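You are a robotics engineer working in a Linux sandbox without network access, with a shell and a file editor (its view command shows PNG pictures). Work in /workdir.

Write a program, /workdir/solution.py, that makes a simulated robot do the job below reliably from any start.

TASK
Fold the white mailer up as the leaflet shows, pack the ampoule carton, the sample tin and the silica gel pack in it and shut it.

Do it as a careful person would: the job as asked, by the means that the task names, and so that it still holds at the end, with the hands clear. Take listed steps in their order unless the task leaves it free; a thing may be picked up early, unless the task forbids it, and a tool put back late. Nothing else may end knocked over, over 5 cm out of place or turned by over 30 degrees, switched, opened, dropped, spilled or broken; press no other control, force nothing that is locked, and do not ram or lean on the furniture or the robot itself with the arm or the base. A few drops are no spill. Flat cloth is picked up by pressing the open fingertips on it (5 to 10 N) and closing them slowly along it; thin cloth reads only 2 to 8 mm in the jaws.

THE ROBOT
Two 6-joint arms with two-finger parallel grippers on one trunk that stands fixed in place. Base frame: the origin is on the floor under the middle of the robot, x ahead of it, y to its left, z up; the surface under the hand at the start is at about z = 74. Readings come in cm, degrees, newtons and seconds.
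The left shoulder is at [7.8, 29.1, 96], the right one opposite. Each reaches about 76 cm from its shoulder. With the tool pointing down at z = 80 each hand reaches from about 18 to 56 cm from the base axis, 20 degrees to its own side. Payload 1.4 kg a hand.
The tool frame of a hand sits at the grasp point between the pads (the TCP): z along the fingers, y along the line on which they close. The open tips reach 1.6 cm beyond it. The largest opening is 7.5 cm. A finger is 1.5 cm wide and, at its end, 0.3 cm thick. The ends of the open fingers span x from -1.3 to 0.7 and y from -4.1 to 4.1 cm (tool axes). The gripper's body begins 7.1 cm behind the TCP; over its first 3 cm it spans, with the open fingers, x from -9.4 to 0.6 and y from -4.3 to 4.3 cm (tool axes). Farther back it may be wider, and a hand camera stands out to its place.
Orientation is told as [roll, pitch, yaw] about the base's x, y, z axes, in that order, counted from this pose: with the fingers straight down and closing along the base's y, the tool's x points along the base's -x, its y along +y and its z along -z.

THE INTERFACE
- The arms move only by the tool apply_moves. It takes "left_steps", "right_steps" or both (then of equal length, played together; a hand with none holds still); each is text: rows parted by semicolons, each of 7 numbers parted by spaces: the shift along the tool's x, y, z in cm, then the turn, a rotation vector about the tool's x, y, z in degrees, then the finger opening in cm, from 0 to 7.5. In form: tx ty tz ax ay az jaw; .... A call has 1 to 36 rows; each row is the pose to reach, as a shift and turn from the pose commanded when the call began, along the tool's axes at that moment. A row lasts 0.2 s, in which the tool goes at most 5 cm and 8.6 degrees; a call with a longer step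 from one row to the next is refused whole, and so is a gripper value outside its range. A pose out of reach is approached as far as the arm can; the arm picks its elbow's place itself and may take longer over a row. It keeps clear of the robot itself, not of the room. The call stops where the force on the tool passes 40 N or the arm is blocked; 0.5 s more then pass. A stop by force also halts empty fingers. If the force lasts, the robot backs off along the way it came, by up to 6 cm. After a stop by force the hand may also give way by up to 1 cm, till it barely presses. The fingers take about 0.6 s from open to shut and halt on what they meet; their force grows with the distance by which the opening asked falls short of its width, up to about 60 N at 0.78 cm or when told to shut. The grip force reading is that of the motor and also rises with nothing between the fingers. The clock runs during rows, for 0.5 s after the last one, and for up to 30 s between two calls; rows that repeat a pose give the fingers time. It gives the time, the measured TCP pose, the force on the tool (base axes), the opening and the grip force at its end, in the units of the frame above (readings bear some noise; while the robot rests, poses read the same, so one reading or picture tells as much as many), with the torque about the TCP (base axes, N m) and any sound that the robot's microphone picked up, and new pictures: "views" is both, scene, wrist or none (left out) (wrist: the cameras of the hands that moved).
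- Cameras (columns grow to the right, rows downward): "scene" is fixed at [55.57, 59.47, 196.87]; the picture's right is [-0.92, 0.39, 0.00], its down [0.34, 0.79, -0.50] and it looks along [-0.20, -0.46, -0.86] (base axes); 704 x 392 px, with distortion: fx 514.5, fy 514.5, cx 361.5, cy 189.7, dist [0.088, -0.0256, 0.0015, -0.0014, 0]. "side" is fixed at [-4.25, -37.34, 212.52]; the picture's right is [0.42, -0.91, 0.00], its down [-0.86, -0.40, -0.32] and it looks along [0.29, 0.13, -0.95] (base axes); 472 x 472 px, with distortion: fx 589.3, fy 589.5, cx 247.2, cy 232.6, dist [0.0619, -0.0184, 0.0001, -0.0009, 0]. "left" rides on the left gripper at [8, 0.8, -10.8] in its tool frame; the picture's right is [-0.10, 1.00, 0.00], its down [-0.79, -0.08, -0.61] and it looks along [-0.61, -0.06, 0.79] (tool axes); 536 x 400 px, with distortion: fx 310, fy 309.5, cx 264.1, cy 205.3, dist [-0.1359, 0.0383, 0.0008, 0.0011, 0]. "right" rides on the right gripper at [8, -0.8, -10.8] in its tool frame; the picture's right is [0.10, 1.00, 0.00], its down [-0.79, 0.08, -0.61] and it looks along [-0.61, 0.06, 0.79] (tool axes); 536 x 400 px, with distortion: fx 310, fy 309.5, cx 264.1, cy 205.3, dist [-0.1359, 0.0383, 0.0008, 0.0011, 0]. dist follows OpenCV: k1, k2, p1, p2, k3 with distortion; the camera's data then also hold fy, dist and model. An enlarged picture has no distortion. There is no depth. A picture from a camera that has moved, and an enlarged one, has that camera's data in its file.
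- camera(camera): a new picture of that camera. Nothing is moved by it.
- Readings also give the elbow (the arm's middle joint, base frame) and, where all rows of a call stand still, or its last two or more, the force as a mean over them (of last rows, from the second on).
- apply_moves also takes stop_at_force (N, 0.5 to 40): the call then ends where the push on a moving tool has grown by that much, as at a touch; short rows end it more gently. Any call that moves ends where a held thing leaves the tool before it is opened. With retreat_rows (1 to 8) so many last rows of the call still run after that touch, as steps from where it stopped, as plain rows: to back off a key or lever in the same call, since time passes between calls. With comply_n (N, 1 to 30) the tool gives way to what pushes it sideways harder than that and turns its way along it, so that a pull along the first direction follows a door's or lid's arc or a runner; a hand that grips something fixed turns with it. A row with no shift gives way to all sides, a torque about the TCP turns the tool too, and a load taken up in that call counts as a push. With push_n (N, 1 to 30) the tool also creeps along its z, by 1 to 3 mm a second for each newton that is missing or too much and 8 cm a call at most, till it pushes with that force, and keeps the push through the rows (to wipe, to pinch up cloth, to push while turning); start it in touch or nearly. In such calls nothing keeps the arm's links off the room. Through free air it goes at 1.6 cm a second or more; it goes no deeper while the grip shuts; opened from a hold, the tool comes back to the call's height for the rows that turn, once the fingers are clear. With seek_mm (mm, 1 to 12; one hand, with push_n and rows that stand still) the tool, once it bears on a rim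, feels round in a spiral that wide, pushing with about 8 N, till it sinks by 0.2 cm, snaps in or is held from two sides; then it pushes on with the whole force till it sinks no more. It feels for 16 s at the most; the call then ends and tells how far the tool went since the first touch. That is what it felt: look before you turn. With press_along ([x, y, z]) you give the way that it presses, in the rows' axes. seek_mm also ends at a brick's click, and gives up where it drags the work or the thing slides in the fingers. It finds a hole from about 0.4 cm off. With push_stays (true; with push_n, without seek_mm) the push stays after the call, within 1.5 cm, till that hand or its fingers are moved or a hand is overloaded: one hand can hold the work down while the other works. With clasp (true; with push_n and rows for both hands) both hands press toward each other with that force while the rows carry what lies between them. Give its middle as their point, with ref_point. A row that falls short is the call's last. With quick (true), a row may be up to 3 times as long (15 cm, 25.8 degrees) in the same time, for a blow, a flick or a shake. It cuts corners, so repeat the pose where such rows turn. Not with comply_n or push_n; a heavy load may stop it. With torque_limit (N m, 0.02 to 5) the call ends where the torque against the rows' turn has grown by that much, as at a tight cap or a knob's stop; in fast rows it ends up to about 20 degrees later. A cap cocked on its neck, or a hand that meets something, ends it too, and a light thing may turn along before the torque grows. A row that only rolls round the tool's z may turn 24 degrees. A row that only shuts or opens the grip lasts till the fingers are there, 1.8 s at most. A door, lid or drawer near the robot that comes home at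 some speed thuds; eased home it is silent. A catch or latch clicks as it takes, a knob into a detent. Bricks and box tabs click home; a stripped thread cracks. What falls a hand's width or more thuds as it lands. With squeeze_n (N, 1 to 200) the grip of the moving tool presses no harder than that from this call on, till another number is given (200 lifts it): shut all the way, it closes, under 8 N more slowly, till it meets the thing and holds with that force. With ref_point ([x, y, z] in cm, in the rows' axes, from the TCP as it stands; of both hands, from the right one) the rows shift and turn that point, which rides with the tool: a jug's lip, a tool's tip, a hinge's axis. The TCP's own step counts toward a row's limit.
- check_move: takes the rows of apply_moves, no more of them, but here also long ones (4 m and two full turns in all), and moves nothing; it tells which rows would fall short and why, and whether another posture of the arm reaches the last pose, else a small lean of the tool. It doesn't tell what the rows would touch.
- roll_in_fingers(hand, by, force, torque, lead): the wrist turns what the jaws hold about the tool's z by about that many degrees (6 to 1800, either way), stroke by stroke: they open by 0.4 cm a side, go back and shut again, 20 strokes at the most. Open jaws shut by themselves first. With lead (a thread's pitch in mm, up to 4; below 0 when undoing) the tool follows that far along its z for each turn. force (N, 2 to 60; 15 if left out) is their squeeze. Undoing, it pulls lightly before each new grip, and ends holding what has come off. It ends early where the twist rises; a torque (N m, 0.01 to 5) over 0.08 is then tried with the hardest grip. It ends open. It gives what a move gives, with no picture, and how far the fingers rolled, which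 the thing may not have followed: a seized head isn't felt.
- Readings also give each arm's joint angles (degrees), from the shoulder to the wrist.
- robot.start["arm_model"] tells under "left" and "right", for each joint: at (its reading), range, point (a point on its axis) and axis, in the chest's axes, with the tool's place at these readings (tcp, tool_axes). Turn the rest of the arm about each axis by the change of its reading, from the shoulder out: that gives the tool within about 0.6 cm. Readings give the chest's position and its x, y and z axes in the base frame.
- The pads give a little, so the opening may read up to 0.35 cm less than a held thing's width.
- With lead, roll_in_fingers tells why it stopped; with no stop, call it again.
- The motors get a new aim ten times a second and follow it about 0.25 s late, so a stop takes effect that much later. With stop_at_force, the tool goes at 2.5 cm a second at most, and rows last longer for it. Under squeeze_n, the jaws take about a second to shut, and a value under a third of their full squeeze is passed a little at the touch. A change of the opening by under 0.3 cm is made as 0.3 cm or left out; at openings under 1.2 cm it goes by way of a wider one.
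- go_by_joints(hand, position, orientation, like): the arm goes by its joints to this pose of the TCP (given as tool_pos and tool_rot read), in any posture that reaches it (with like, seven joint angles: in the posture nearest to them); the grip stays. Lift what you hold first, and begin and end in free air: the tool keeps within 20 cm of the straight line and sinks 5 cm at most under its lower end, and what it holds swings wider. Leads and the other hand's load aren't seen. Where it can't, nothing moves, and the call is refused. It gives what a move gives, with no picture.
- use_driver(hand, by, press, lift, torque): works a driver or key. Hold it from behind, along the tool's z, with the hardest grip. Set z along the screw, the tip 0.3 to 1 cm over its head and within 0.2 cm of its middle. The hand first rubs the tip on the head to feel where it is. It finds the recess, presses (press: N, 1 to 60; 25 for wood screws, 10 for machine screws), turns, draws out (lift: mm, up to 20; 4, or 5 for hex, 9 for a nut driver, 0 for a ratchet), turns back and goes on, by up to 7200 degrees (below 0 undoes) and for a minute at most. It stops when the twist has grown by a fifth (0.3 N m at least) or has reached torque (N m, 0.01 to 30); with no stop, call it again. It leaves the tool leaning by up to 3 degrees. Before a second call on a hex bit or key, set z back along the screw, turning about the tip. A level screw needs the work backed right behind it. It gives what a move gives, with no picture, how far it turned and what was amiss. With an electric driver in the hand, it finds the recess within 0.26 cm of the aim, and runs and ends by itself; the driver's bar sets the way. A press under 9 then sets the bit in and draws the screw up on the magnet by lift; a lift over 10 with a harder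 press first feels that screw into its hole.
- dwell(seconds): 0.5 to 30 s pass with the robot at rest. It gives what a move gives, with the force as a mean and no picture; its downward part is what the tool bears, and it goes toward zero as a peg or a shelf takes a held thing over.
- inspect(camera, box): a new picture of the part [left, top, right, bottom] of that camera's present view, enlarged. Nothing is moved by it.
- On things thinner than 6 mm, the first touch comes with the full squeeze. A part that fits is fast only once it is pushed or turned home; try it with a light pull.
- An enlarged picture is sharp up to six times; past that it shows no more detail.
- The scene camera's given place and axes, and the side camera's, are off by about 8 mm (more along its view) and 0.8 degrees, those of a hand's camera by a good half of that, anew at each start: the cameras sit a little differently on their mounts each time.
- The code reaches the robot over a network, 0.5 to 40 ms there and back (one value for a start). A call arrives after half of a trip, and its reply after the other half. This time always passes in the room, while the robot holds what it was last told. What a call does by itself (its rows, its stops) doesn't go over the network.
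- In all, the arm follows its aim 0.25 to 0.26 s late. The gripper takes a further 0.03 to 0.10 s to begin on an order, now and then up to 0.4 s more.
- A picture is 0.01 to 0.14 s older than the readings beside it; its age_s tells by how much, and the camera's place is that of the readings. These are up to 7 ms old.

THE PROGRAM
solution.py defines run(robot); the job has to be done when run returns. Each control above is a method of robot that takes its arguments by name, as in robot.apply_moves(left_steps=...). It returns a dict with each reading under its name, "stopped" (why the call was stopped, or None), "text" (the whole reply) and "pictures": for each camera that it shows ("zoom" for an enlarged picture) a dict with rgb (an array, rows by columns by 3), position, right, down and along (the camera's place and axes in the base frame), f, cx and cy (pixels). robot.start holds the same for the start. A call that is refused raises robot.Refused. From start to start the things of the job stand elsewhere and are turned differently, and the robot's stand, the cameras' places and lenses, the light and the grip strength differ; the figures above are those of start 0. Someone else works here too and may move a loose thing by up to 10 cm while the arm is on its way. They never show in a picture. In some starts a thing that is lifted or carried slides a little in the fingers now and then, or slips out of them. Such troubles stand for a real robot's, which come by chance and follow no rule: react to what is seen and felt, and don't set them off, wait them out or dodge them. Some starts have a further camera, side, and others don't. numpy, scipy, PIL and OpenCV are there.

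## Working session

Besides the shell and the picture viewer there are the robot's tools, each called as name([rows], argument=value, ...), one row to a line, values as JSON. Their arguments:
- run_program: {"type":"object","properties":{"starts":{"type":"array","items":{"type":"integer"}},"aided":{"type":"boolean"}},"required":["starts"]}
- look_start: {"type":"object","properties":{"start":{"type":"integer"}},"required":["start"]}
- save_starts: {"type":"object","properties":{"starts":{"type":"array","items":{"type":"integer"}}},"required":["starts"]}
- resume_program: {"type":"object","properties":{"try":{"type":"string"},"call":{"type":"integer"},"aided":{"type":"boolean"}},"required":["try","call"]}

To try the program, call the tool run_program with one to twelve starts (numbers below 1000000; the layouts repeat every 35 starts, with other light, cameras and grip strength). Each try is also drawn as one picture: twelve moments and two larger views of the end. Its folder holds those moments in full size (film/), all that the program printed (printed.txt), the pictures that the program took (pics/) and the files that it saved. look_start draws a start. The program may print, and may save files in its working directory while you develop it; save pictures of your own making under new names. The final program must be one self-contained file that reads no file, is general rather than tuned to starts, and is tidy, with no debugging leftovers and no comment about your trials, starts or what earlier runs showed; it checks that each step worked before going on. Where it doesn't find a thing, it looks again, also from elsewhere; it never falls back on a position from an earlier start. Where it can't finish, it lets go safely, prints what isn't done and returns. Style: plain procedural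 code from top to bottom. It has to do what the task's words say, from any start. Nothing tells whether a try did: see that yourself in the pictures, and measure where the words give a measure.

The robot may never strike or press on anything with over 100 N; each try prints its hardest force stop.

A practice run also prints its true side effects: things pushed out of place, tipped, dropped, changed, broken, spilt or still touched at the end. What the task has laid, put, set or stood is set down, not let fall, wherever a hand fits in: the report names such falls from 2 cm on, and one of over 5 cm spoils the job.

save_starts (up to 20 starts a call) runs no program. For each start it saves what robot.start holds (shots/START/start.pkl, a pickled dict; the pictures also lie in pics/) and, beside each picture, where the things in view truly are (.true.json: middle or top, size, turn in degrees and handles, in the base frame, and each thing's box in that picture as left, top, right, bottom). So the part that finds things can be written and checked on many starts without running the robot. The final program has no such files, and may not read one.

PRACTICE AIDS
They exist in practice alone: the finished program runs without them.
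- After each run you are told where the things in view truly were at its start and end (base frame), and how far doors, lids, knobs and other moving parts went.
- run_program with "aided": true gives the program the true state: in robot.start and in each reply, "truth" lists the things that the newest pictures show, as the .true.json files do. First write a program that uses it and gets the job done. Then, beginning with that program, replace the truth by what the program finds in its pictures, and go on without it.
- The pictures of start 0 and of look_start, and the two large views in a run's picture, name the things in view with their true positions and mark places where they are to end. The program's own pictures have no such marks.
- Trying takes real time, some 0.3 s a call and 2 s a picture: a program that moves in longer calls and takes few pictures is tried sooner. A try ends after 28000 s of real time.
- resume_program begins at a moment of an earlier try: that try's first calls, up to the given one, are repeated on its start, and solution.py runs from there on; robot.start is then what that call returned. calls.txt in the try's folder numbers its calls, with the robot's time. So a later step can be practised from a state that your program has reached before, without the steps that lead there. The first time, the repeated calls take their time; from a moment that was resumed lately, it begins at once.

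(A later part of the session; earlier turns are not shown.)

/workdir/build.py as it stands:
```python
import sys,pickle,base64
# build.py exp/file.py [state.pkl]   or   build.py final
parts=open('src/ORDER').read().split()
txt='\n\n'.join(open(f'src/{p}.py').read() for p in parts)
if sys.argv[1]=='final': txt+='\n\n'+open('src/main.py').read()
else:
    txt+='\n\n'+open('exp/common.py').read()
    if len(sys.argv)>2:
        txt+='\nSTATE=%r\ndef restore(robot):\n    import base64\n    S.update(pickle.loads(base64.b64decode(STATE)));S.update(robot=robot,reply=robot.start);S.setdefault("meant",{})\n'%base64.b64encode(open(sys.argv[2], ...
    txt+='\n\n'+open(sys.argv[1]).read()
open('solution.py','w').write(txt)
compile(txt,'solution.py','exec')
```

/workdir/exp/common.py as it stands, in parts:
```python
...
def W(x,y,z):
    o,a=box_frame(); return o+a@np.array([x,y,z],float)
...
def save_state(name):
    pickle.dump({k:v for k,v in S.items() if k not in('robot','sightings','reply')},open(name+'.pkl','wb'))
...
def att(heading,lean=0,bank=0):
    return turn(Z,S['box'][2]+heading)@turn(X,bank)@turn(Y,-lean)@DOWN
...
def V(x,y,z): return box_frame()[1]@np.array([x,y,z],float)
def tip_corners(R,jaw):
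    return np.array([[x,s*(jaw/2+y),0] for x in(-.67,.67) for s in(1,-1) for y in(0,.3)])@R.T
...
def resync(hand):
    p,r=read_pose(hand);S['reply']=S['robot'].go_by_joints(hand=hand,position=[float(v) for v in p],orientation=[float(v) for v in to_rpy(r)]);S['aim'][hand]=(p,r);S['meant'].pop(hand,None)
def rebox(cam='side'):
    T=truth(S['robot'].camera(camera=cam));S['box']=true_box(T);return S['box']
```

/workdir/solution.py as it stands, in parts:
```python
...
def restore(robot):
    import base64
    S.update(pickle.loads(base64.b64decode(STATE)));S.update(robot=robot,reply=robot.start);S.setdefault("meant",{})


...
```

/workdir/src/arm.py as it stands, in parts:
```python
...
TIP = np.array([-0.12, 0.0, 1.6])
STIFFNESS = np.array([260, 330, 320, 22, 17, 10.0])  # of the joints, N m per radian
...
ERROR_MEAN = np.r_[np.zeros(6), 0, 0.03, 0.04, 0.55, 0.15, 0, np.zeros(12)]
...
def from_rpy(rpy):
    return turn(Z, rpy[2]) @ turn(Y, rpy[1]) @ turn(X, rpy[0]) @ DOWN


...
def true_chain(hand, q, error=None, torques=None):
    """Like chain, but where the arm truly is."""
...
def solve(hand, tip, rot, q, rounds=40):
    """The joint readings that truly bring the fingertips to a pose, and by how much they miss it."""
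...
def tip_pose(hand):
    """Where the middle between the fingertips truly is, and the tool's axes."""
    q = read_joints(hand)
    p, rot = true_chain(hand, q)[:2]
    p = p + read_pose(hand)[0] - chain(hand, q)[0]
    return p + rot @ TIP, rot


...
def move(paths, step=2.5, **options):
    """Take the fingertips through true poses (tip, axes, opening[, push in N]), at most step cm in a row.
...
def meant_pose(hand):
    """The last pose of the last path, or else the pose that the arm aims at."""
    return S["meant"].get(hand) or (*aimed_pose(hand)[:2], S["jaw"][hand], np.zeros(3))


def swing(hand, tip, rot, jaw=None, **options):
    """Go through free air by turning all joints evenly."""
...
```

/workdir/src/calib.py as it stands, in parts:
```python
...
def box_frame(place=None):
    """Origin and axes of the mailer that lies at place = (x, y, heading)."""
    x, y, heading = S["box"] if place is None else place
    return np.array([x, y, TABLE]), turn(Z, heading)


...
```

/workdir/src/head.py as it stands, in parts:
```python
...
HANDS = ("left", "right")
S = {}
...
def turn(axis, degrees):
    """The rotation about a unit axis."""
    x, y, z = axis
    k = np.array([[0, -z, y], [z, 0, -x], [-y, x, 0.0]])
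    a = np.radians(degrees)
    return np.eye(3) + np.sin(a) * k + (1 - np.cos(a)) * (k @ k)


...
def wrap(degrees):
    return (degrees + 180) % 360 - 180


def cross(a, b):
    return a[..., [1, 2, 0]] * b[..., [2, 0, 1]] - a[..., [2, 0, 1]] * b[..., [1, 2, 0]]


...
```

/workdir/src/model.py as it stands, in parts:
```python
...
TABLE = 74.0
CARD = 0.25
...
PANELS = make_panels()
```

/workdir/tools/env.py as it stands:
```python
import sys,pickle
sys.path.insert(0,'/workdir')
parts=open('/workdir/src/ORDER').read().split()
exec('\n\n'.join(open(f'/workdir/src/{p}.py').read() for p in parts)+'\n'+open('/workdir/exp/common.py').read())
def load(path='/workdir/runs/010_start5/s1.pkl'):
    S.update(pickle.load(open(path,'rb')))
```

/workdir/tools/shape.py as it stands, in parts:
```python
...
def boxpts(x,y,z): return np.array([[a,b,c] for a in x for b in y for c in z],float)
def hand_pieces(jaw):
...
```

resume_program(try="runs/010_start5", call=14, aided=true)

```text
start 5: the program ran to its end; ended at 89 s after 64 calls; force stops 0; side effects: none; picture: runs/023_start5/film.png
truly, at the start (base frame, cm): white mailer middle [35.9, -1.4, 74.1], turned -77.0 degrees; ampoule carton middle [27.2, 26.9, 74.8], turned 8.0 degrees; white mailer inside top [36.3, -1.3, 74.3], turned -77.0 degrees; sample tin middle [35.2, 38.1, 74.8], turned -43.0 degrees; silica gel pack middle [27.6, -31.3, 74.8], turned 17.0 degrees; white mailer left inner wall middle [31.5, 17.9, 74.1], turned to 0.0 degrees (shut 90.0, open 0.0); white mailer left wall top middle [32.3, 14.4, 74.1], turned to 0.0 degrees (shut 90.0, open 0.0); white mailer front wall middle [27.0, -3.4, 74.1], turned to 0.0 degrees (shut 90.0, open 0.0); white mailer left back ear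 middle [42.1, 12.0, 74.1], turned to 0.0 degrees (shut 90.0, open 0.0); white mailer right front ear middle [29.7, -14.7, 74.1], turned to -0.0 degrees (shut 90.0, open 0.0); white mailer left outer wall middle [33.1, 10.9, 74.1], turned to -0.0 degrees (shut 90.0, open 0.0); white mailer left front ear middle [24.5, 8.0, 74.1], turned to -0.0 degrees (shut 90.0, open 0.0); white mailer right outer wall middle [38.7, -13.6, 74.1], turned to -0.0 degrees (shut 90.0, open 0.0); white mailer left lid wing middle [51.3, 13.0, 74.1], turned to 0.0 degrees (shut 90.0, open 0.0); white mailer right wall top middle [39.5, -17.1, 74.1], turned to 0.0 degrees (shut 90.0, open 0.0); white mailer back wall middle [44.8, 0.7, 74.1], turned to -0.0 degrees (shut 90.0, open 0.0)
truly, at the end (base frame, cm): white mailer middle [39.3, 3.5, 74.2], turned -70.0 degrees; ampoule carton middle [27.2, 26.9, 74.8], turned 8.0 degrees; white mailer inside top [39.6, 3.6, 74.3], turned -70.0 degrees; sample tin middle [35.2, 38.1, 74.8], turned -43.0 degrees; silica gel pack middle [27.6, -31.3, 74.8], turned 17.0 degrees; white mailer right outer wall middle [43.6, -8.4, 74.2], turned to -0.0 degrees (shut 90.0, open 0.0); white mailer right wall top middle [44.9, -11.7, 74.2], turned to 0.7 degrees (shut 90.0, open 0.0); white mailer right inner wall middle [46.1, -15.0, 74.2], turned to 0.0 degrees (shut 90.0, open 0.0); white mailer right back ear middle [51.8, -4.3, 74.2], turned to 0.2 degrees (shut 90.0, open 0.0); white mailer right front ear middle [34.8, -10.6, 74.2], turned to 0.0 degrees (shut 90.0, open 0.0); white mailer back wall middle [47.9, 6.6, 74.2], turned to -0.0 degrees (shut 90.0, open 0.0); white mailer front wall middle [30.7, 0.3, 74.2], turned to 0.1 degrees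 (shut 90.0, open 0.0); white mailer right lid wing middle [60.0, -0.2, 74.2], turned to 0.1 degrees (shut 90.0, open 0.0); white mailer left inner wall middle [32.5, 22.0, 74.2], turned to 0.0 degrees (shut 90.0, open 0.0); white mailer lid middle [56.3, 9.7, 74.2], turned to 0.0 degrees (shut 90.0, open 0.0); white mailer left wall top middle [33.7, 18.6, 74.2], turned to 0.0 degrees (shut 90.0, open 0.0)
truly, parts that move: white mailer left inner wall turns from 90 (shut) to 0 (open) degrees: 0 at the start, 0 to 0 on the way, 0 at the end; white mailer left wall top turns from 90 (shut) to 0 (open) degrees: 0 at the start, 0 to 0 on the way, 0 at the end; white mailer front wall turns from 90 (shut) to 0 (open) degrees: 0 at the start, 0 to 0.1 on the way, 0.1 at the end; white mailer left back ear turns from 90 (shut) to 0 (open) degrees: 0 at the start, 0 to 0 on the way, 0 at the end; white mailer right front ear turns from 90 (shut) to 0 (open) degrees: -0 at the start, -0 to -0 on the way, 0 at the end; white mailer left outer wall turns from 90 (shut) to 0 (open) degrees: -0 at the start, -0 to 0.1 on the way, 0 at the end; white mailer left front ear turns from 90 (shut) to 0 (open) degrees: -0 at the start, -0 to -0 on the way, 0 at the end; white mailer right outer wall turns from 90 (shut) to 0 (open) degrees: -0 at the start, -0.1 to 0.1 on the way, -0 at the end
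10 0 0 -30 [-0.7, -0.2, 2.4] [0.8, 1.3, 9.7] moved [ 0.    0.1  -1.18] [ 0.    0.1  -1.24] creep [-0.08  0.1  -0.42]
10 0 0 30 [-1.2, -1.3, 4.1] [-1.7, -0.9, 9.8] moved [0.1  0.   0.97] [0.1  0.   0.97] creep [-0.   -0.07 -0.45]
18 0 0 -30 [-1.1, 0.6, 3.8] [-0.6, -2.5, 18.0] moved [ 0.1   0.1  -0.37] [ 0.1   0.1  -0.37] creep [-0.14  0.05 -1.06]
12 5 0 0 [0.8, -1.2, 4.5] [-5.4, -0.9, 9.4] moved [ 2.   -0.3   0.37] [ 2.2  -0.3   0.21] creep [-0.17  0.18 -0.65]
12 -5 0 0 [-0.3, 0.4, 4.2] [5.5, -0.8, 12.3] moved [-1.7   0.9  -0.27] [-2.    0.9  -0.21] creep [ 0.07 -0.16 -0.64]
12 0 5 0 [-2.0, -2.7, 5.0] [0.4, -3.5, 10.0] moved [-0.3   2.6  -1.29] [-0.3   2.7  -1.24] creep [ 0.05 -0.2  -0.49]
12 0 0 30 [0.3, -1.2, 4.7] [-4.9, -2.3, 10.9] moved [3.2  1.3  8.83] [3.3  1.4  8.83] creep [ 0.12 -0.23 -0.68]
```

```bash
cd /workdir && cat >> exp/common.py <<'EOF'
def drag(goal,N=5,span=10.5):
    b=S['box'];da=wrap(goal[2]-b[2]);c0=np.r_[b[:2],TABLE+.28];c1=np.r_[goal[:2],TABLE+.28]
    R={h:from_rpy([0,-12,-s*20]) for h,s in(('left',1),('right',-1))}
    def at(t,dz): return {h:(c0+t*(c1-c0)+turn(Z,da*(t-.5))@Y*s*span+dz*Z,R[h],0) for h,s in(('left',1),('right',-1))}
    def go(L,**k): return move({h:[p[h] for p in L] for h in HANDS},**k)
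    go([at(0,8),at(0,.8)]);go([at(0,-.1)],step=.3)
    p0={h:tip_pose(h)[0] for h in HANDS}
    go([at(t,-.1) for t in np.r_[0,0,np.linspace(0,1,7),1,1]],step=.7,push_n=N,press_along=[float(v) for v in S['aim']['left'][1].T@-Z])
    p1={h:tip_pose(h)[0] for h in HANDS};F=[S['reply'][h+'_contact_force'] for h in HANDS]
    go([at(1,4)])
    for h in HANDS:resync(h)
    ang=lambda p:np.degrees(np.arctan2(*(p['left']-p['right'])[1::-1]))
    b=b.copy();rebox()
    print('drag want',goal-b,'got',S['box']-b,'tips',(p1['left']+p1['right']-p0['left']-p0['right'])[:2]/2,ang(p1)-ang(p0),F)
EOF
cat > exp/e8.py <<'EOF'
def run(robot):
    restore(robot)
    swing('left',[32,14,88],from_rpy([0,-12,-20]));swing('right',[32,-14,88],from_rpy([0,-12,20]))
    for g,N in(((40,0,-110),5),((40,0,-70),3),((37.5,0,-90),5),((37.5,0,-90),3),((37.5,0,-90),3)):
        rebox();drag(np.array(g,float),N)
    print(S['box']);save_state('s1')
EOF
python3 build.py exp/e8.py runs/010_start5/s1.pkl
```

```text
(no output)
```

resume_program(try="runs/010_start5", call=14, aided=true)

```text
start 5: the program ran to its end; ended at 81 s after 42 calls; force stops 0; side effects: none; picture: runs/024_start5/film.png
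truly, at the start (base frame, cm): white mailer middle [35.9, -1.4, 74.1], turned -77.0 degrees; ampoule carton middle [27.2, 26.9, 74.8], turned 8.0 degrees; white mailer inside top [36.3, -1.3, 74.3], turned -77.0 degrees; sample tin middle [35.2, 38.1, 74.8], turned -43.0 degrees; silica gel pack middle [27.6, -31.3, 74.8], turned 17.0 degrees; white mailer left inner wall middle [31.5, 17.9, 74.1], turned to 0.0 degrees (shut 90.0, open 0.0); white mailer left wall top middle [32.3, 14.4, 74.1], turned to 0.0 degrees (shut 90.0, open 0.0); white mailer front wall middle [27.0, -3.4, 74.1], turned to 0.0 degrees (shut 90.0, open 0.0); white mailer left back ear middle [42.1, 12.0, 74.1], turned to 0.0 degrees (shut 90.0, open 0.0); white mailer right front ear middle [29.7, -14.7, 74.1], turned to -0.0 degrees (shut 90.0, open 0.0); white mailer left outer wall middle [33.1, 10.9, 74.1], turned to -0.0 degrees (shut 90.0, open 0.0); white mailer left front ear middle [24.5, 8.0, 74.1], turned to -0.0 degrees (shut 90.0, open 0.0); white mailer right outer wall middle [38.7, -13.6, 74.1], turned to -0.0 degrees (shut 90.0, open 0.0); white mailer left lid wing middle [51.3, 13.0, 74.1], turned to 0.0 degrees (shut 90.0, open 0.0); white mailer right wall top middle [39.5, -17.1, 74.1], turned to 0.0 degrees (shut 90.0, open 0.0); white mailer back wall middle [44.8, 0.7, 74.1], turned to -0.0 degrees (shut 90.0, open 0.0)
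truly, at the end (base frame, cm): white mailer middle [38.5, 0.0, 74.2], turned -86.0 degrees; ampoule carton middle [27.2, 26.9, 74.8], turned 8.0 degrees; white mailer inside top [38.9, 0.0, 74.3], turned -86.0 degrees; sample tin middle [35.2, 38.1, 74.8], turned -43.0 degrees; silica gel pack middle [27.6, -31.3, 74.8], turned 17.0 degrees; white mailer left outer wall middle [37.7, 12.6, 74.1], turned to -0.0 degrees (shut 90.0, open 0.0); white mailer right outer wall middle [39.3, -12.6, 74.2], turned to 0.0 degrees (shut 90.0, open 0.0); white mailer left wall top middle [37.4, 16.1, 74.2], turned to 0.1 degrees (shut 90.0, open 0.0); white mailer right front ear middle [30.2, -12.2, 74.2], turned to 0.0 degrees (shut 90.0, open 0.0); white mailer right wall top middle [39.5, -16.2, 74.2], turned to 0.0 degrees (shut 90.0, open 0.0); white mailer left front ear middle [28.7, 11.0, 74.2], turned to 0.0 degrees (shut 90.0, open 0.0); white mailer left inner wall middle [37.2, 19.7, 74.2], turned to -0.0 degrees (shut 90.0, open 0.0); white mailer left back ear middle [46.7, 12.2, 74.2], turned to 0.0 degrees (shut 90.0, open 0.0); white mailer right inner wall middle [39.7, -19.7, 74.2], turned to 0.0 degrees (shut 90.0, open 0.0); white mailer right back ear middle [48.2, -11.0, 74.2], turned to 0.0 degrees (shut 90.0, open 0.0); white mailer front wall middle [29.4, -0.6, 74.2], turned to 0.0 degrees (shut 90.0, open 0.0)
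truly, parts that move: white mailer left inner wall turns from 90 (shut) to 0 (open) degrees: 0 at the start, 0 to 0 on the way, -0 at the end; white mailer left wall top turns from 90 (shut) to 0 (open) degrees: 0 at the start, 0 to 0.1 on the way, 0.1 at the end; white mailer front wall turns from 90 (shut) to 0 (open) degrees: 0 at the start, 0 to 0 on the way, 0 at the end; white mailer left back ear turns from 90 (shut) to 0 (open) degrees: 0 at the start, 0 to 0 on the way, 0 at the end; white mailer right front ear turns from 90 (shut) to 0 (open) degrees: -0 at the start, -0 to -0 on the way, 0 at the end; white mailer left outer wall turns from 90 (shut) to 0 (open) degrees: -0 at the start, -0 to -0 on the way, -0 at the end; white mailer left front ear turns from 90 (shut) to 0 (open) degrees: -0 at the start, -0 to -0 on the way, 0 at the end; white mailer right outer wall turns from 90 (shut) to 0 (open) degrees: -0 at the start, -0 to -0 on the way, 0 at the end
drag want [  4.1   1.4 -33. ] got [  2.3    1.   -16.06] tips [3.98 1.41] -26.661365630727445 [[-3.5, 2.6, 5.0], [2.1, -1.7, 4.5]]
drag want [ 1.8   0.4  23.07] got [1.2  0.3  9.87] tips [1.94 0.26] 17.020709534191894 [[2.5, 0.9, 3.8], [-0.8, 0.3, 3.5]]
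drag want [-1.9  0.1 -6.8] got [-0.5  0.  -1.6] tips [-0.85  0.06] -3.4250883599257946 [[2.3, -0.2, 8.6], [4.8, 0.6, 5.8]]
drag want [-1.4  0.1 -5.2] got [-0.2   0.   -0.95] tips [-0.66  0.11] -2.8538420692689073 [[2.1, -0.7, 4.8], [3.2, 0.3, 3.1]]
drag want [-1.2   0.1  -4.25] got [-0.2  0.1 -0.8] tips [-0.38  0.1 ] -1.3982405019989272 [[0.7, -0.7, 3.4], [3.3, 0.0, 3.3]]
[ 38.5    0.   -86.55]
```

```bash
cd /workdir && cat > exp/e8.py <<'EOF'
def run(robot):
    restore(robot)
    swing('left',[28,28,92],from_rpy([0,0,0]))
    h='right';s=1
    for N,step,lean,bank,jaw in((6,.2,10,0,0),(6,.7,10,0,0),(6,2,10,0,0),(15,.7,10,0,0),(6,.7,0,0,0),(6,.7,30,0,0),(6,.7,10,20,3),(6,.7,10,-20,3),(2,.7,10,0,0),(6,.7,-10,0,0)):
        b=rebox();R=att(110,lean,bank);p=np.array([38,-4-3*s,74.28])-Z*tip_corners(R,jaw)[:,2].min()
        move({h:[(p+4*Z,R,jaw),(p+.6*Z,R,jaw)]});move({h:[(p-.1*Z,R,jaw)]},step=.3)
        p0=tip_pose(h)[0];b=rebox()
        move({h:[(p-.1*Z+t*6*s*Y,R,jaw) for t in(0,0,0,1,1)]},step=step,push_n=N,press_along=[float(v) for v in S['aim'][h][1].T@-Z])
        f1=S['reply'][h+'_contact_force'];p1=tip_pose(h)[0];b1=rebox()
        move({h:[(meant_pose(h)[0]+4*Z,*meant_pose(h)[1:3])]});resync(h)
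        print(N,step,lean,bank,jaw,f1,'tip',p1-p0,'moved',b1-b);s=-s
EOF
python3 build.py exp/e8.py runs/010_start5/s1.pkl
```

```text
(no output)
```

resume_program(try="runs/010_start5", call=14, aided=true)

```text
start 5: the program crashed; ended at 108 s after 74 calls; force stops 0; side effects: none; picture: runs/025_start5/film.png
truly, at the start (base frame, cm): white mailer middle [35.9, -1.4, 74.1], turned -77.0 degrees; ampoule carton middle [27.2, 26.9, 74.8], turned 8.0 degrees; white mailer inside top [36.3, -1.3, 74.3], turned -77.0 degrees; sample tin middle [35.2, 38.1, 74.8], turned -43.0 degrees; silica gel pack middle [27.6, -31.3, 74.8], turned 17.0 degrees; white mailer left inner wall middle [31.5, 17.9, 74.1], turned to 0.0 degrees (shut 90.0, open 0.0); white mailer left wall top middle [32.3, 14.4, 74.1], turned to 0.0 degrees (shut 90.0, open 0.0); white mailer front wall middle [27.0, -3.4, 74.1], turned to 0.0 degrees (shut 90.0, open 0.0); white mailer left back ear middle [42.1, 12.0, 74.1], turned to 0.0 degrees (shut 90.0, open 0.0); white mailer right front ear middle [29.7, -14.7, 74.1], turned to -0.0 degrees (shut 90.0, open 0.0); white mailer left outer wall middle [33.1, 10.9, 74.1], turned to -0.0 degrees (shut 90.0, open 0.0); white mailer left front ear middle [24.5, 8.0, 74.1], turned to -0.0 degrees (shut 90.0, open 0.0); white mailer right outer wall middle [38.7, -13.6, 74.1], turned to -0.0 degrees (shut 90.0, open 0.0); white mailer left lid wing middle [51.3, 13.0, 74.1], turned to 0.0 degrees (shut 90.0, open 0.0); white mailer right wall top middle [39.5, -17.1, 74.1], turned to 0.0 degrees (shut 90.0, open 0.0); white mailer back wall middle [44.8, 0.7, 74.1], turned to -0.0 degrees (shut 90.0, open 0.0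)
truly, at the end (base frame, cm): white mailer middle [38.6, 4.7, 74.2], turned -82.0 degrees; ampoule carton middle [26.8, 28.7, 74.8], turned 27.0 degrees; white mailer inside top [39.0, 4.7, 74.3], turned -82.0 degrees; sample tin middle [35.2, 38.1, 74.8], turned -43.0 degrees; silica gel pack middle [27.6, -31.3, 74.8], turned 17.0 degrees; white mailer right outer wall middle [40.3, -7.8, 74.2], turned to 0.0 degrees (shut 90.0, open 0.0); white mailer front wall middle [29.5, 3.4, 74.2], turned to 0.2 degrees (shut 90.0, open 0.0); white mailer right front ear middle [31.3, -8.1, 74.2], turned to 0.0 degrees (shut 90.0, open 0.0); white mailer right wall top middle [40.8, -11.4, 74.2], turned to 0.0 degrees (shut 90.0, open 0.0); white mailer back wall middle [47.7, 5.9, 74.1], turned to -0.0 degrees (shut 90.0, open 0.0); white mailer right back ear middle [49.1, -5.6, 74.2], turned to 0.2 degrees (shut 90.0, open 0.0); white mailer right inner wall middle [41.3, -14.9, 74.2], turned to 0.0 degrees (shut 90.0, open 0.0); white mailer left outer wall middle [36.8, 17.1, 74.2], turned to 0.0 degrees (shut 90.0, open 0.0); white mailer left front ear middle [28.0, 14.9, 74.2], turned to 0.2 degrees (shut 90.0, open 0.0); white mailer left back ear middle [45.9, 17.4, 74.2], turned to 0.3 degrees (shut 90.0, open 0.0); white mailer lid middle [56.5, 7.2, 74.1], turned to 0.0 degrees (shut 90.0, open 0.0)
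truly, parts that move: white mailer left inner wall turns from 90 (shut) to 0 (open) degrees: 0 at the start, 0 to 0.1 on the way, 0.1 at the end; white mailer left wall top turns from 90 (shut) to 0 (open) degrees: 0 at the start, 0 to 0 on the way, 0 at the end; white mailer front wall turns from 90 (shut) to 0 (open) degrees: 0 at the start, 0 to 0.2 on the way, 0.2 at the end; white mailer left back ear turns from 90 (shut) to 0 (open) degrees: 0 at the start, 0 to 0.3 on the way, 0.3 at the end; white mailer right front ear turns from 90 (shut) to 0 (open) degrees: -0 at the start, -0 to -0 on the way, 0 at the end; white mailer left outer wall turns from 90 (shut) to 0 (open) degrees: -0 at the start, -0 to 0.3 on the way, 0 at the end; white mailer left front ear turns from 90 (shut) to 0 (open) degrees: -0 at the start, -0 to 0.2 on the way, 0.2 at the end; white mailer right outer wall turns from 90 (shut) to 0 (open) degrees: -0 at the start, -0 to 0.2 on the way, 0 at the end
6 0.2 10 0 0 [-1.0, -2.9, 5.2] tip [-0.18  4.84 -0.17] moved [ 0.2   3.5  -1.51]
6 0.7 10 0 0 [1.1, 4.4, 8.3] tip [ 0.56 -4.03 -0.12] moved [ 0.2  -2.8   1.24]
6 2 10 0 0 [-1.3, -4.3, 6.5] tip [-0.18  4.71 -0.05] moved [ 0.2   3.2  -1.61]
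15 0.7 10 0 0 [-0.7, 6.5, 14.5] tip [ 0.67 -2.57 -0.34] moved [ 0.4  -1.3   0.37]
6 0.7 0 0 0 [-1.9, -4.6, 6.1] tip [-0.39  4.81 -0.08] moved [-0.1   3.6  -1.24]
6 0.7 30 0 0 [0.0, 3.0, 5.6] tip [ 1.11 -4.01 -0.11] moved [ 0.8  -2.8   1.88]
6 0.7 10 20 3 [-0.5, -2.3, 4.9] tip [-0.29  5.54 -0.17] moved [ 0.4   4.8  -4.46]
6 0.7 10 -20 3 [0.6, 4.6, 6.9] tip [ 0.71 -4.7  -0.11] moved [ 0.5  -3.5   2.26]
2 0.7 10 0 0 [-1.4, -1.4, 0.7] tip [0.03 5.79 0.05] moved [ 0.3   2.6  -2.52]
Traceback (most recent call last):
  File "solution.py", line 611, in run
    move({h:[(p+4*Z,R,jaw),(p+.6*Z,R,jaw)]});move({h:[(p-.1*Z,R,jaw)]},step=.3)
    ~~~~^^^^^^^^^^^^^^^^^^^^^^^^^^^^^^^^^^^^
  File "solution.py", line 250, in move
    raise Trouble("the %s hand cannot reach %s" % (hand, np.round(p1, 1)))
<run_path>.Trouble: the right hand cannot reach [38.  -1.  78.4]
```

```bash
cd /workdir
cat >> src/model.py <<'EOF'


def panel_frames(angles):
    """Name -> (rotation, shift) that take a panel from the flat blank to its place when the creases have these angles."""
    frames = {}
    for name, (parent, point, direction, _) in PANELS.items():
        rot, shift = frames.get(parent, (np.eye(3), np.zeros(3)))
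        bend, point = turn((*direction, 0), angles.get(name, 0)), np.array([*point, CARD / 2])
        frames[name] = (rot @ bend, shift + rot @ (point - bend @ point))
    return frames


def on_panel(name, angles, x, y, off=0.0):
    """Where a point of a panel is in the mailer's frame; off leads from the card's middle to its inner face."""
    rot, shift = panel_frames(angles)[name]
    return rot @ (x, y, CARD / 2 + off) + shift
EOF
cat > tools/plan.py <<'EOF'
exec(open('/workdir/tools/env.py').read());exec(open('/workdir/tools/shape.py').read())
from scipy.optimize import minimize
load('/workdir/runs/024_start5/s1.pkl');S['error']={h:ERROR_MEAN.copy() for h in HANDS};S['box']=np.array([38.5,0,-90.])
def _pts(poly,g=.8):
    P=np.array(poly,float);o=[]
    for a,b in zip(P,np.roll(P,-1,0)):
        n=max(1,int(np.linalg.norm(b-a)/.5));o+=list(a+np.outer(np.arange(n)/n,b-a))
    for x in np.arange(P[:,0].min()+.4,P[:,0].max(),g):
        for y in np.arange(P[:,1].min()+.4,P[:,1].max(),g):
            if cv2.pointPolygonTest(P.astype('f4'),(x,y),False)>0:o.append([x,y])
    return np.c_[np.array(o),np.full(len(o),CARD/2)]
PP={n:_pts(p[3]) for n,p in PANELS.items()}
def cloud(angles,skip=()):
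    o,a=box_frame();F=panel_frames(angles);ns=[n for n in PP if n not in skip]
    return np.vstack([(PP[n]@F[n][0].T+F[n][1])@a.T+o for n in ns]),np.concatenate([[n]*len(PP[n]) for n in ns])
_H={}
def hulls(jaw):
    jaw=round(jaw,1)
    if jaw not in _H:
        P=hand_pieces(jaw);P['wrist']=boxpts((-8.4,-.4),(-4,4),(-15,-27))
        _H[jaw]={n:(v-TIP,np.unique(ConvexHull(v-TIP).equations.round(4),axis=0)) for n,v in P.items()}
    return _H[jaw]
def verts(tip,R,jaw): return np.vstack([v for v,_ in hulls(jaw).values()])@R.T+tip
def handcloud(tip,R,jaw):
    o=[]
    for v,_ in hulls(jaw).values():
        i,j=np.triu_indices(len(v),1);k=slice(None,None,1+len(i)//60);o+=[v,(v[i[k]]+v[j[k]])/2]
    return np.vstack(o)@R.T+tip
Q={}
def ik(hand,tip,R):
    q,m=solve(hand,tip,R,Q.get(hand,S['arm'][hand]['at']).copy(),25)
    if m<.05:Q[hand]=q
    L=S['arm'][hand]['limits'];return q,m,np.minimum(q-L[:,0],L[:,1]-q).min()
def score(hand,tip,R,jaw,cl,other=None,slope=.22,cap=1.5,doik=True):
    """worst slack in cm and what causes it"""
    pts,names=cl;loc=(pts-tip)@R;near=np.abs(loc+[0,0,12]).max(1)<17;loc=loc[near];nm=names[near];out=[(3,'free')]
    d=np.minimum(np.linalg.norm(loc-[0,jaw/2,0],axis=1),np.linalg.norm(loc+[0,jaw/2,0],axis=1))
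    keep=d>2;loc,nm,d=loc[keep],nm[keep],d[keep];need=np.minimum(slope*(d-1.5),cap)
    if len(loc):
        for n,(v,E) in hulls(jaw).items():
            s=((loc@E[:,:3].T+E[:,3]).max(1)-.12-need)*cap/np.maximum(need,.5);i=s.argmin();out.append((s[i],n+':'+nm[i]))
    Vv=verts(tip,R,jaw);far=np.linalg.norm(Vv-tip,axis=1)>7
    out.append(((Vv[far,2]-TABLE-1.5).min(),'table'));low=Vv[:,2]<93
    if low.any():out.append((Vv[low,0].min()-17,'shelf'))
    if other is not None:
        lo=(handcloud(*other)-tip)@R
        out.append((min((lo@E[:,:3].T+E[:,3]).max(1).min() for v,E in hulls(jaw).values())-2,'other'))
        out.append((np.linalg.norm(tip+R@[-4.8,0,-17]-other[0]-other[1]@[-4.8,0,-17])-17.5,'wrists'))
    if doik:
        q,m,mg=ik(hand,tip,R);out.append(((mg-10)/6-3*m,'ik'))
    return min(out)
def search(hand,frames,starts,n=1,show=2,**k):
    """frames: (tip or f(R)->tip, jaw, cloud, other); attitudes: n keyframes, linear between"""
    T=np.linspace(0,n-1,len(frames));res=[]
    def atts(v):
        v=v.reshape(n,3);return [[np.interp(t,range(n),v[:,i]) for i in range(3)] for t in T]
    def ev(v):
        return [score(hand,f[0](att(*a)) if callable(f[0]) else f[0],att(*a),*f[1:],**k) for f,a in zip(frames,atts(v))]
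    def cost(v):
        s=np.array([e[0] for e in ev(v)]);return np.log(np.exp(-3*np.minimum(s,1.5)).sum())/3+.002*np.abs(np.diff(v.reshape(n,3),axis=0)).sum()
    for s in starts:
        v=np.array(s,float).ravel();v=np.tile(v,n) if len(v)==3 else v
        r=minimize(cost,v,method='Nelder-Mead',options=dict(initial_simplex=np.vstack([v,v+14*np.eye(len(v))]),maxfev=90*n,xatol=1,fatol=.02));res.append((r.fun,r.x))
    for f,v in sorted(res,key=lambda r:r[0])[:show]:print('%.2f'%f,v.reshape(n,3).round().tolist(),' '.join('%.1f(%s)'%e for e in ev(v)))
def check(hand,frames,A,**k):
    print(' '.join('%.1f(%s)'%score(hand,f[0],att(*a),*f[1:],**k) for f,a in zip(frames,A)))
EOF
cat > tmp/p1.py <<'EOF'
exec(open('/workdir/tools/plan.py').read())
hold=(W(-6,1,.3),att(15,40),0)
print('back wall 20..100')
fr=[]
for a in(25,45,65,85,105):
    A={'back':a,'wing R':40};fr.append((W(*on_panel('lid',A,6,18,-.6)),0,cloud(A),None))
search('right',fr,[(90,0,50),(120,-10,50),(180,30,40),(60,10,55)],n=2)
print('100..170');fr=[]
for a in(105,125,145,170):
    A={'back':a,'wing R':25};fr.append((W(*on_panel('lid',A,6,14,-.6)),0,cloud(A),None))
search('right',fr,[(90,0,50),(120,-10,40),(180,30,20)],n=2)
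for hp,at in((( -6,1,.3),(15,40,0)),((-7.5,0,.3),(90,0,-55)),((-7.5,-3,.3),(60,20,-50)),((-7,-3,.3),(45,35,-25))):
    print(hp,at);check('left',[(W(*hp),0,cloud({'back':a},('base',)),None) for a in(50,70,90,105,120,135)],[at]*6)
EOF
time python3 tmp/p1.py
```

```text
back wall 20..100
0.36 [[26.0, 36.0, 53.0], [37.0, 50.0, 56.0]] 0.4(f-1:lid) 1.1(g-1:wing R) 1.4(ik) 0.7(f1:lid) -0.2(f1:lid)
3.48 [[96.0, 10.0, 58.0], [100.0, 2.0, 61.0]] -3.0(g1:wing R) -3.3(g1:wing R) -2.8(g1:wing R) -1.9(g1:lid) -0.1(f-1:wing R)
100..170
-0.99 [[106.0, -7.0, 43.0], [103.0, -7.0, 43.0]] 1.4(f-1:lid) 1.6(f-1:lid) 1.9(f-1:wing R) 1.7(body:back ear R)
-0.95 [[109.0, -4.0, 52.0], [111.0, -9.0, 44.0]] 1.3(f-1:wing R) 1.6(f-1:wing R) 1.9(f-1:lid) 1.6(g-1:base)
(-6, 1, 0.3) (15, 40, 0)
-0.4(cam:inner L) -0.4(cam:inner L) -1.2(body:lid) -3.0(body:wing L) -3.6(motor:wing L) -3.4(g1:lid)
(-7.5, 0, 0.3) (90, 0, -55)
-1.1(g1:back ear L) -1.7(g1:back ear L) -2.7(g-1:back ear L) -2.9(g-1:back ear L) -2.9(g-1:back ear L) -3.3(g-1:back ear L)
(-7.5, -3, 0.3) (60, 20, -50)
-0.6(body:back ear L) -1.8(body:back ear L) -1.8(body:back ear L) -3.0(body:wing L) -3.0(body:wing L) -3.1(g-1:wing L)
(-7, -3, 0.3) (45, 35, -25)
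0.2(table) 0.2(table) -1.1(body:wing L) -2.9(body:wing L) -4.2(motor:wing L) -3.1(body:wing L)
real	0m20.223s
user	0m20.084s
sys	0m0.132s
```

```bash
cd /workdir && cat > tmp/p1.py <<'EOF'
exec(open('/workdir/tools/plan.py').read())
def comp(hand,tip,R,n):
    q,miss,mg=ik(hand,tip,R);p,rot,pts,ax=true_chain(hand,q);J=cross(ax,(tip-pts)/100);C=100*J.T@np.diag(1/STIFFNESS)@J;d=C@n
    return 'Cnn %.2f ratio %.2f margin %.0f miss %.1f'%(d@n,d[2]/C[2,2],mg,miss)
for x0 in(38.5,43):
  S['box'][0]=x0
  for lean in(-15,-8,0,15,30,40):
    print(x0,lean,'front',[comp('right',W(7,-12.4,0),att(180,lean,-b),V(0,1,0)) for b in(5,)],'wing',comp('right',W(13.9,19,0),att(90,lean,10),V(-1,0,0)),'| side',comp('right',W(23,0,0),att(90,lean,10),V(-1,0,0)))
EOF
python3 tmp/p1.py
```

```text
38.5 -15 front ['Cnn 0.26 ratio 0.31 margin 45 miss 0.0'] wing Cnn 0.28 ratio 0.53 margin 14 miss 7.9 | side Cnn 0.25 ratio 0.37 margin 33 miss 0.0
38.5 -8 front ['Cnn 0.27 ratio 0.55 margin 54 miss 0.0'] wing Cnn 0.28 ratio 0.50 margin 1 miss 6.3 | side Cnn 0.25 ratio 0.55 margin 44 miss 0.0
38.5 0 front ['Cnn 0.28 ratio 0.99 margin 55 miss 0.0'] wing Cnn 0.29 ratio 0.49 margin 2 miss 3.5 | side Cnn 0.25 ratio 0.80 margin 56 miss 0.0
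38.5 15 front ['Cnn 0.31 ratio 1.54 margin 40 miss 0.0'] wing Cnn 0.32 ratio 0.49 margin 46 miss 0.0 | side Cnn 0.25 ratio 0.88 margin 48 miss 0.0
38.5 30 front ['Cnn 0.33 ratio 1.16 margin 28 miss 0.0'] wing Cnn 0.32 ratio 0.41 margin 66 miss 0.0 | side Cnn 0.25 ratio 0.52 margin 31 miss 0.0
38.5 40 front ['Cnn 0.34 ratio 0.87 margin 22 miss 0.0'] wing Cnn 0.32 ratio 0.34 margin 69 miss 0.0 | side Cnn 0.25 ratio 0.36 margin 21 miss 0.0
43 -15 front ['Cnn 0.27 ratio 0.34 margin 42 miss 0.0'] wing Cnn 0.31 ratio 0.47 margin 13 miss 11.6 | side Cnn 0.26 ratio 0.34 margin 24 miss 0.0
43 -8 front ['Cnn 0.29 ratio 0.57 margin 51 miss 0.0'] wing Cnn 0.33 ratio 0.49 margin 15 miss 10.3 | side Cnn 0.26 ratio 0.48 margin 36 miss 0.0
43 0 front ['Cnn 0.30 ratio 0.96 margin 60 miss 0.0'] wing Cnn 0.33 ratio 0.46 margin 32 miss 5.5 | side Cnn 0.26 ratio 0.66 margin 49 miss 0.0
43 15 front ['Cnn 0.33 ratio 1.47 margin 49 miss 0.0'] wing Cnn 0.33 ratio 0.41 margin 7 miss 1.6 | side Cnn 0.26 ratio 0.71 margin 60 miss 0.0
43 30 front ['Cnn 0.35 ratio 1.16 margin 37 miss 0.0'] wing Cnn 0.34 ratio 0.36 margin 56 miss 0.0 | side Cnn 0.26 ratio 0.45 margin 42 miss 0.0
43 40 front ['Cnn 0.35 ratio 0.87 margin 32 miss 0.0'] wing Cnn 0.34 ratio 0.30 margin 62 miss 0.0 | side Cnn 0.26 ratio 0.31 margin 32 miss 0.0
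```

```bash
cd /workdir; ls; wc -l src/* exp/* tools/*
```

```text
build.py
exp
pics
runs
shots
solution.py
src
start0
tmp
tools
    1 src/ORDER
  184 src/arm.py
  119 src/calib.py
   48 src/head.py
   59 src/model.py
   79 src/vision.py
   23 exp/cal.py
  114 exp/common.py
   11 exp/e1.py
   17 exp/e2.py
   15 exp/e3.py
   16 exp/e4.py
   13 exp/e5.py
    8 exp/e6.py
   19 exp/e7.py
   12 exp/e8.py
   35 exp/k1.py
   77 tools/calfit.py
   25 tools/calmodel.py
   13 tools/cam.py
    6 tools/env.py
   24 tools/geo.py
   32 tools/kin.py
   15 tools/mont.py
   66 tools/plan.py
   36 tools/shape.py
   11 tools/summ.py
 1078 total
```

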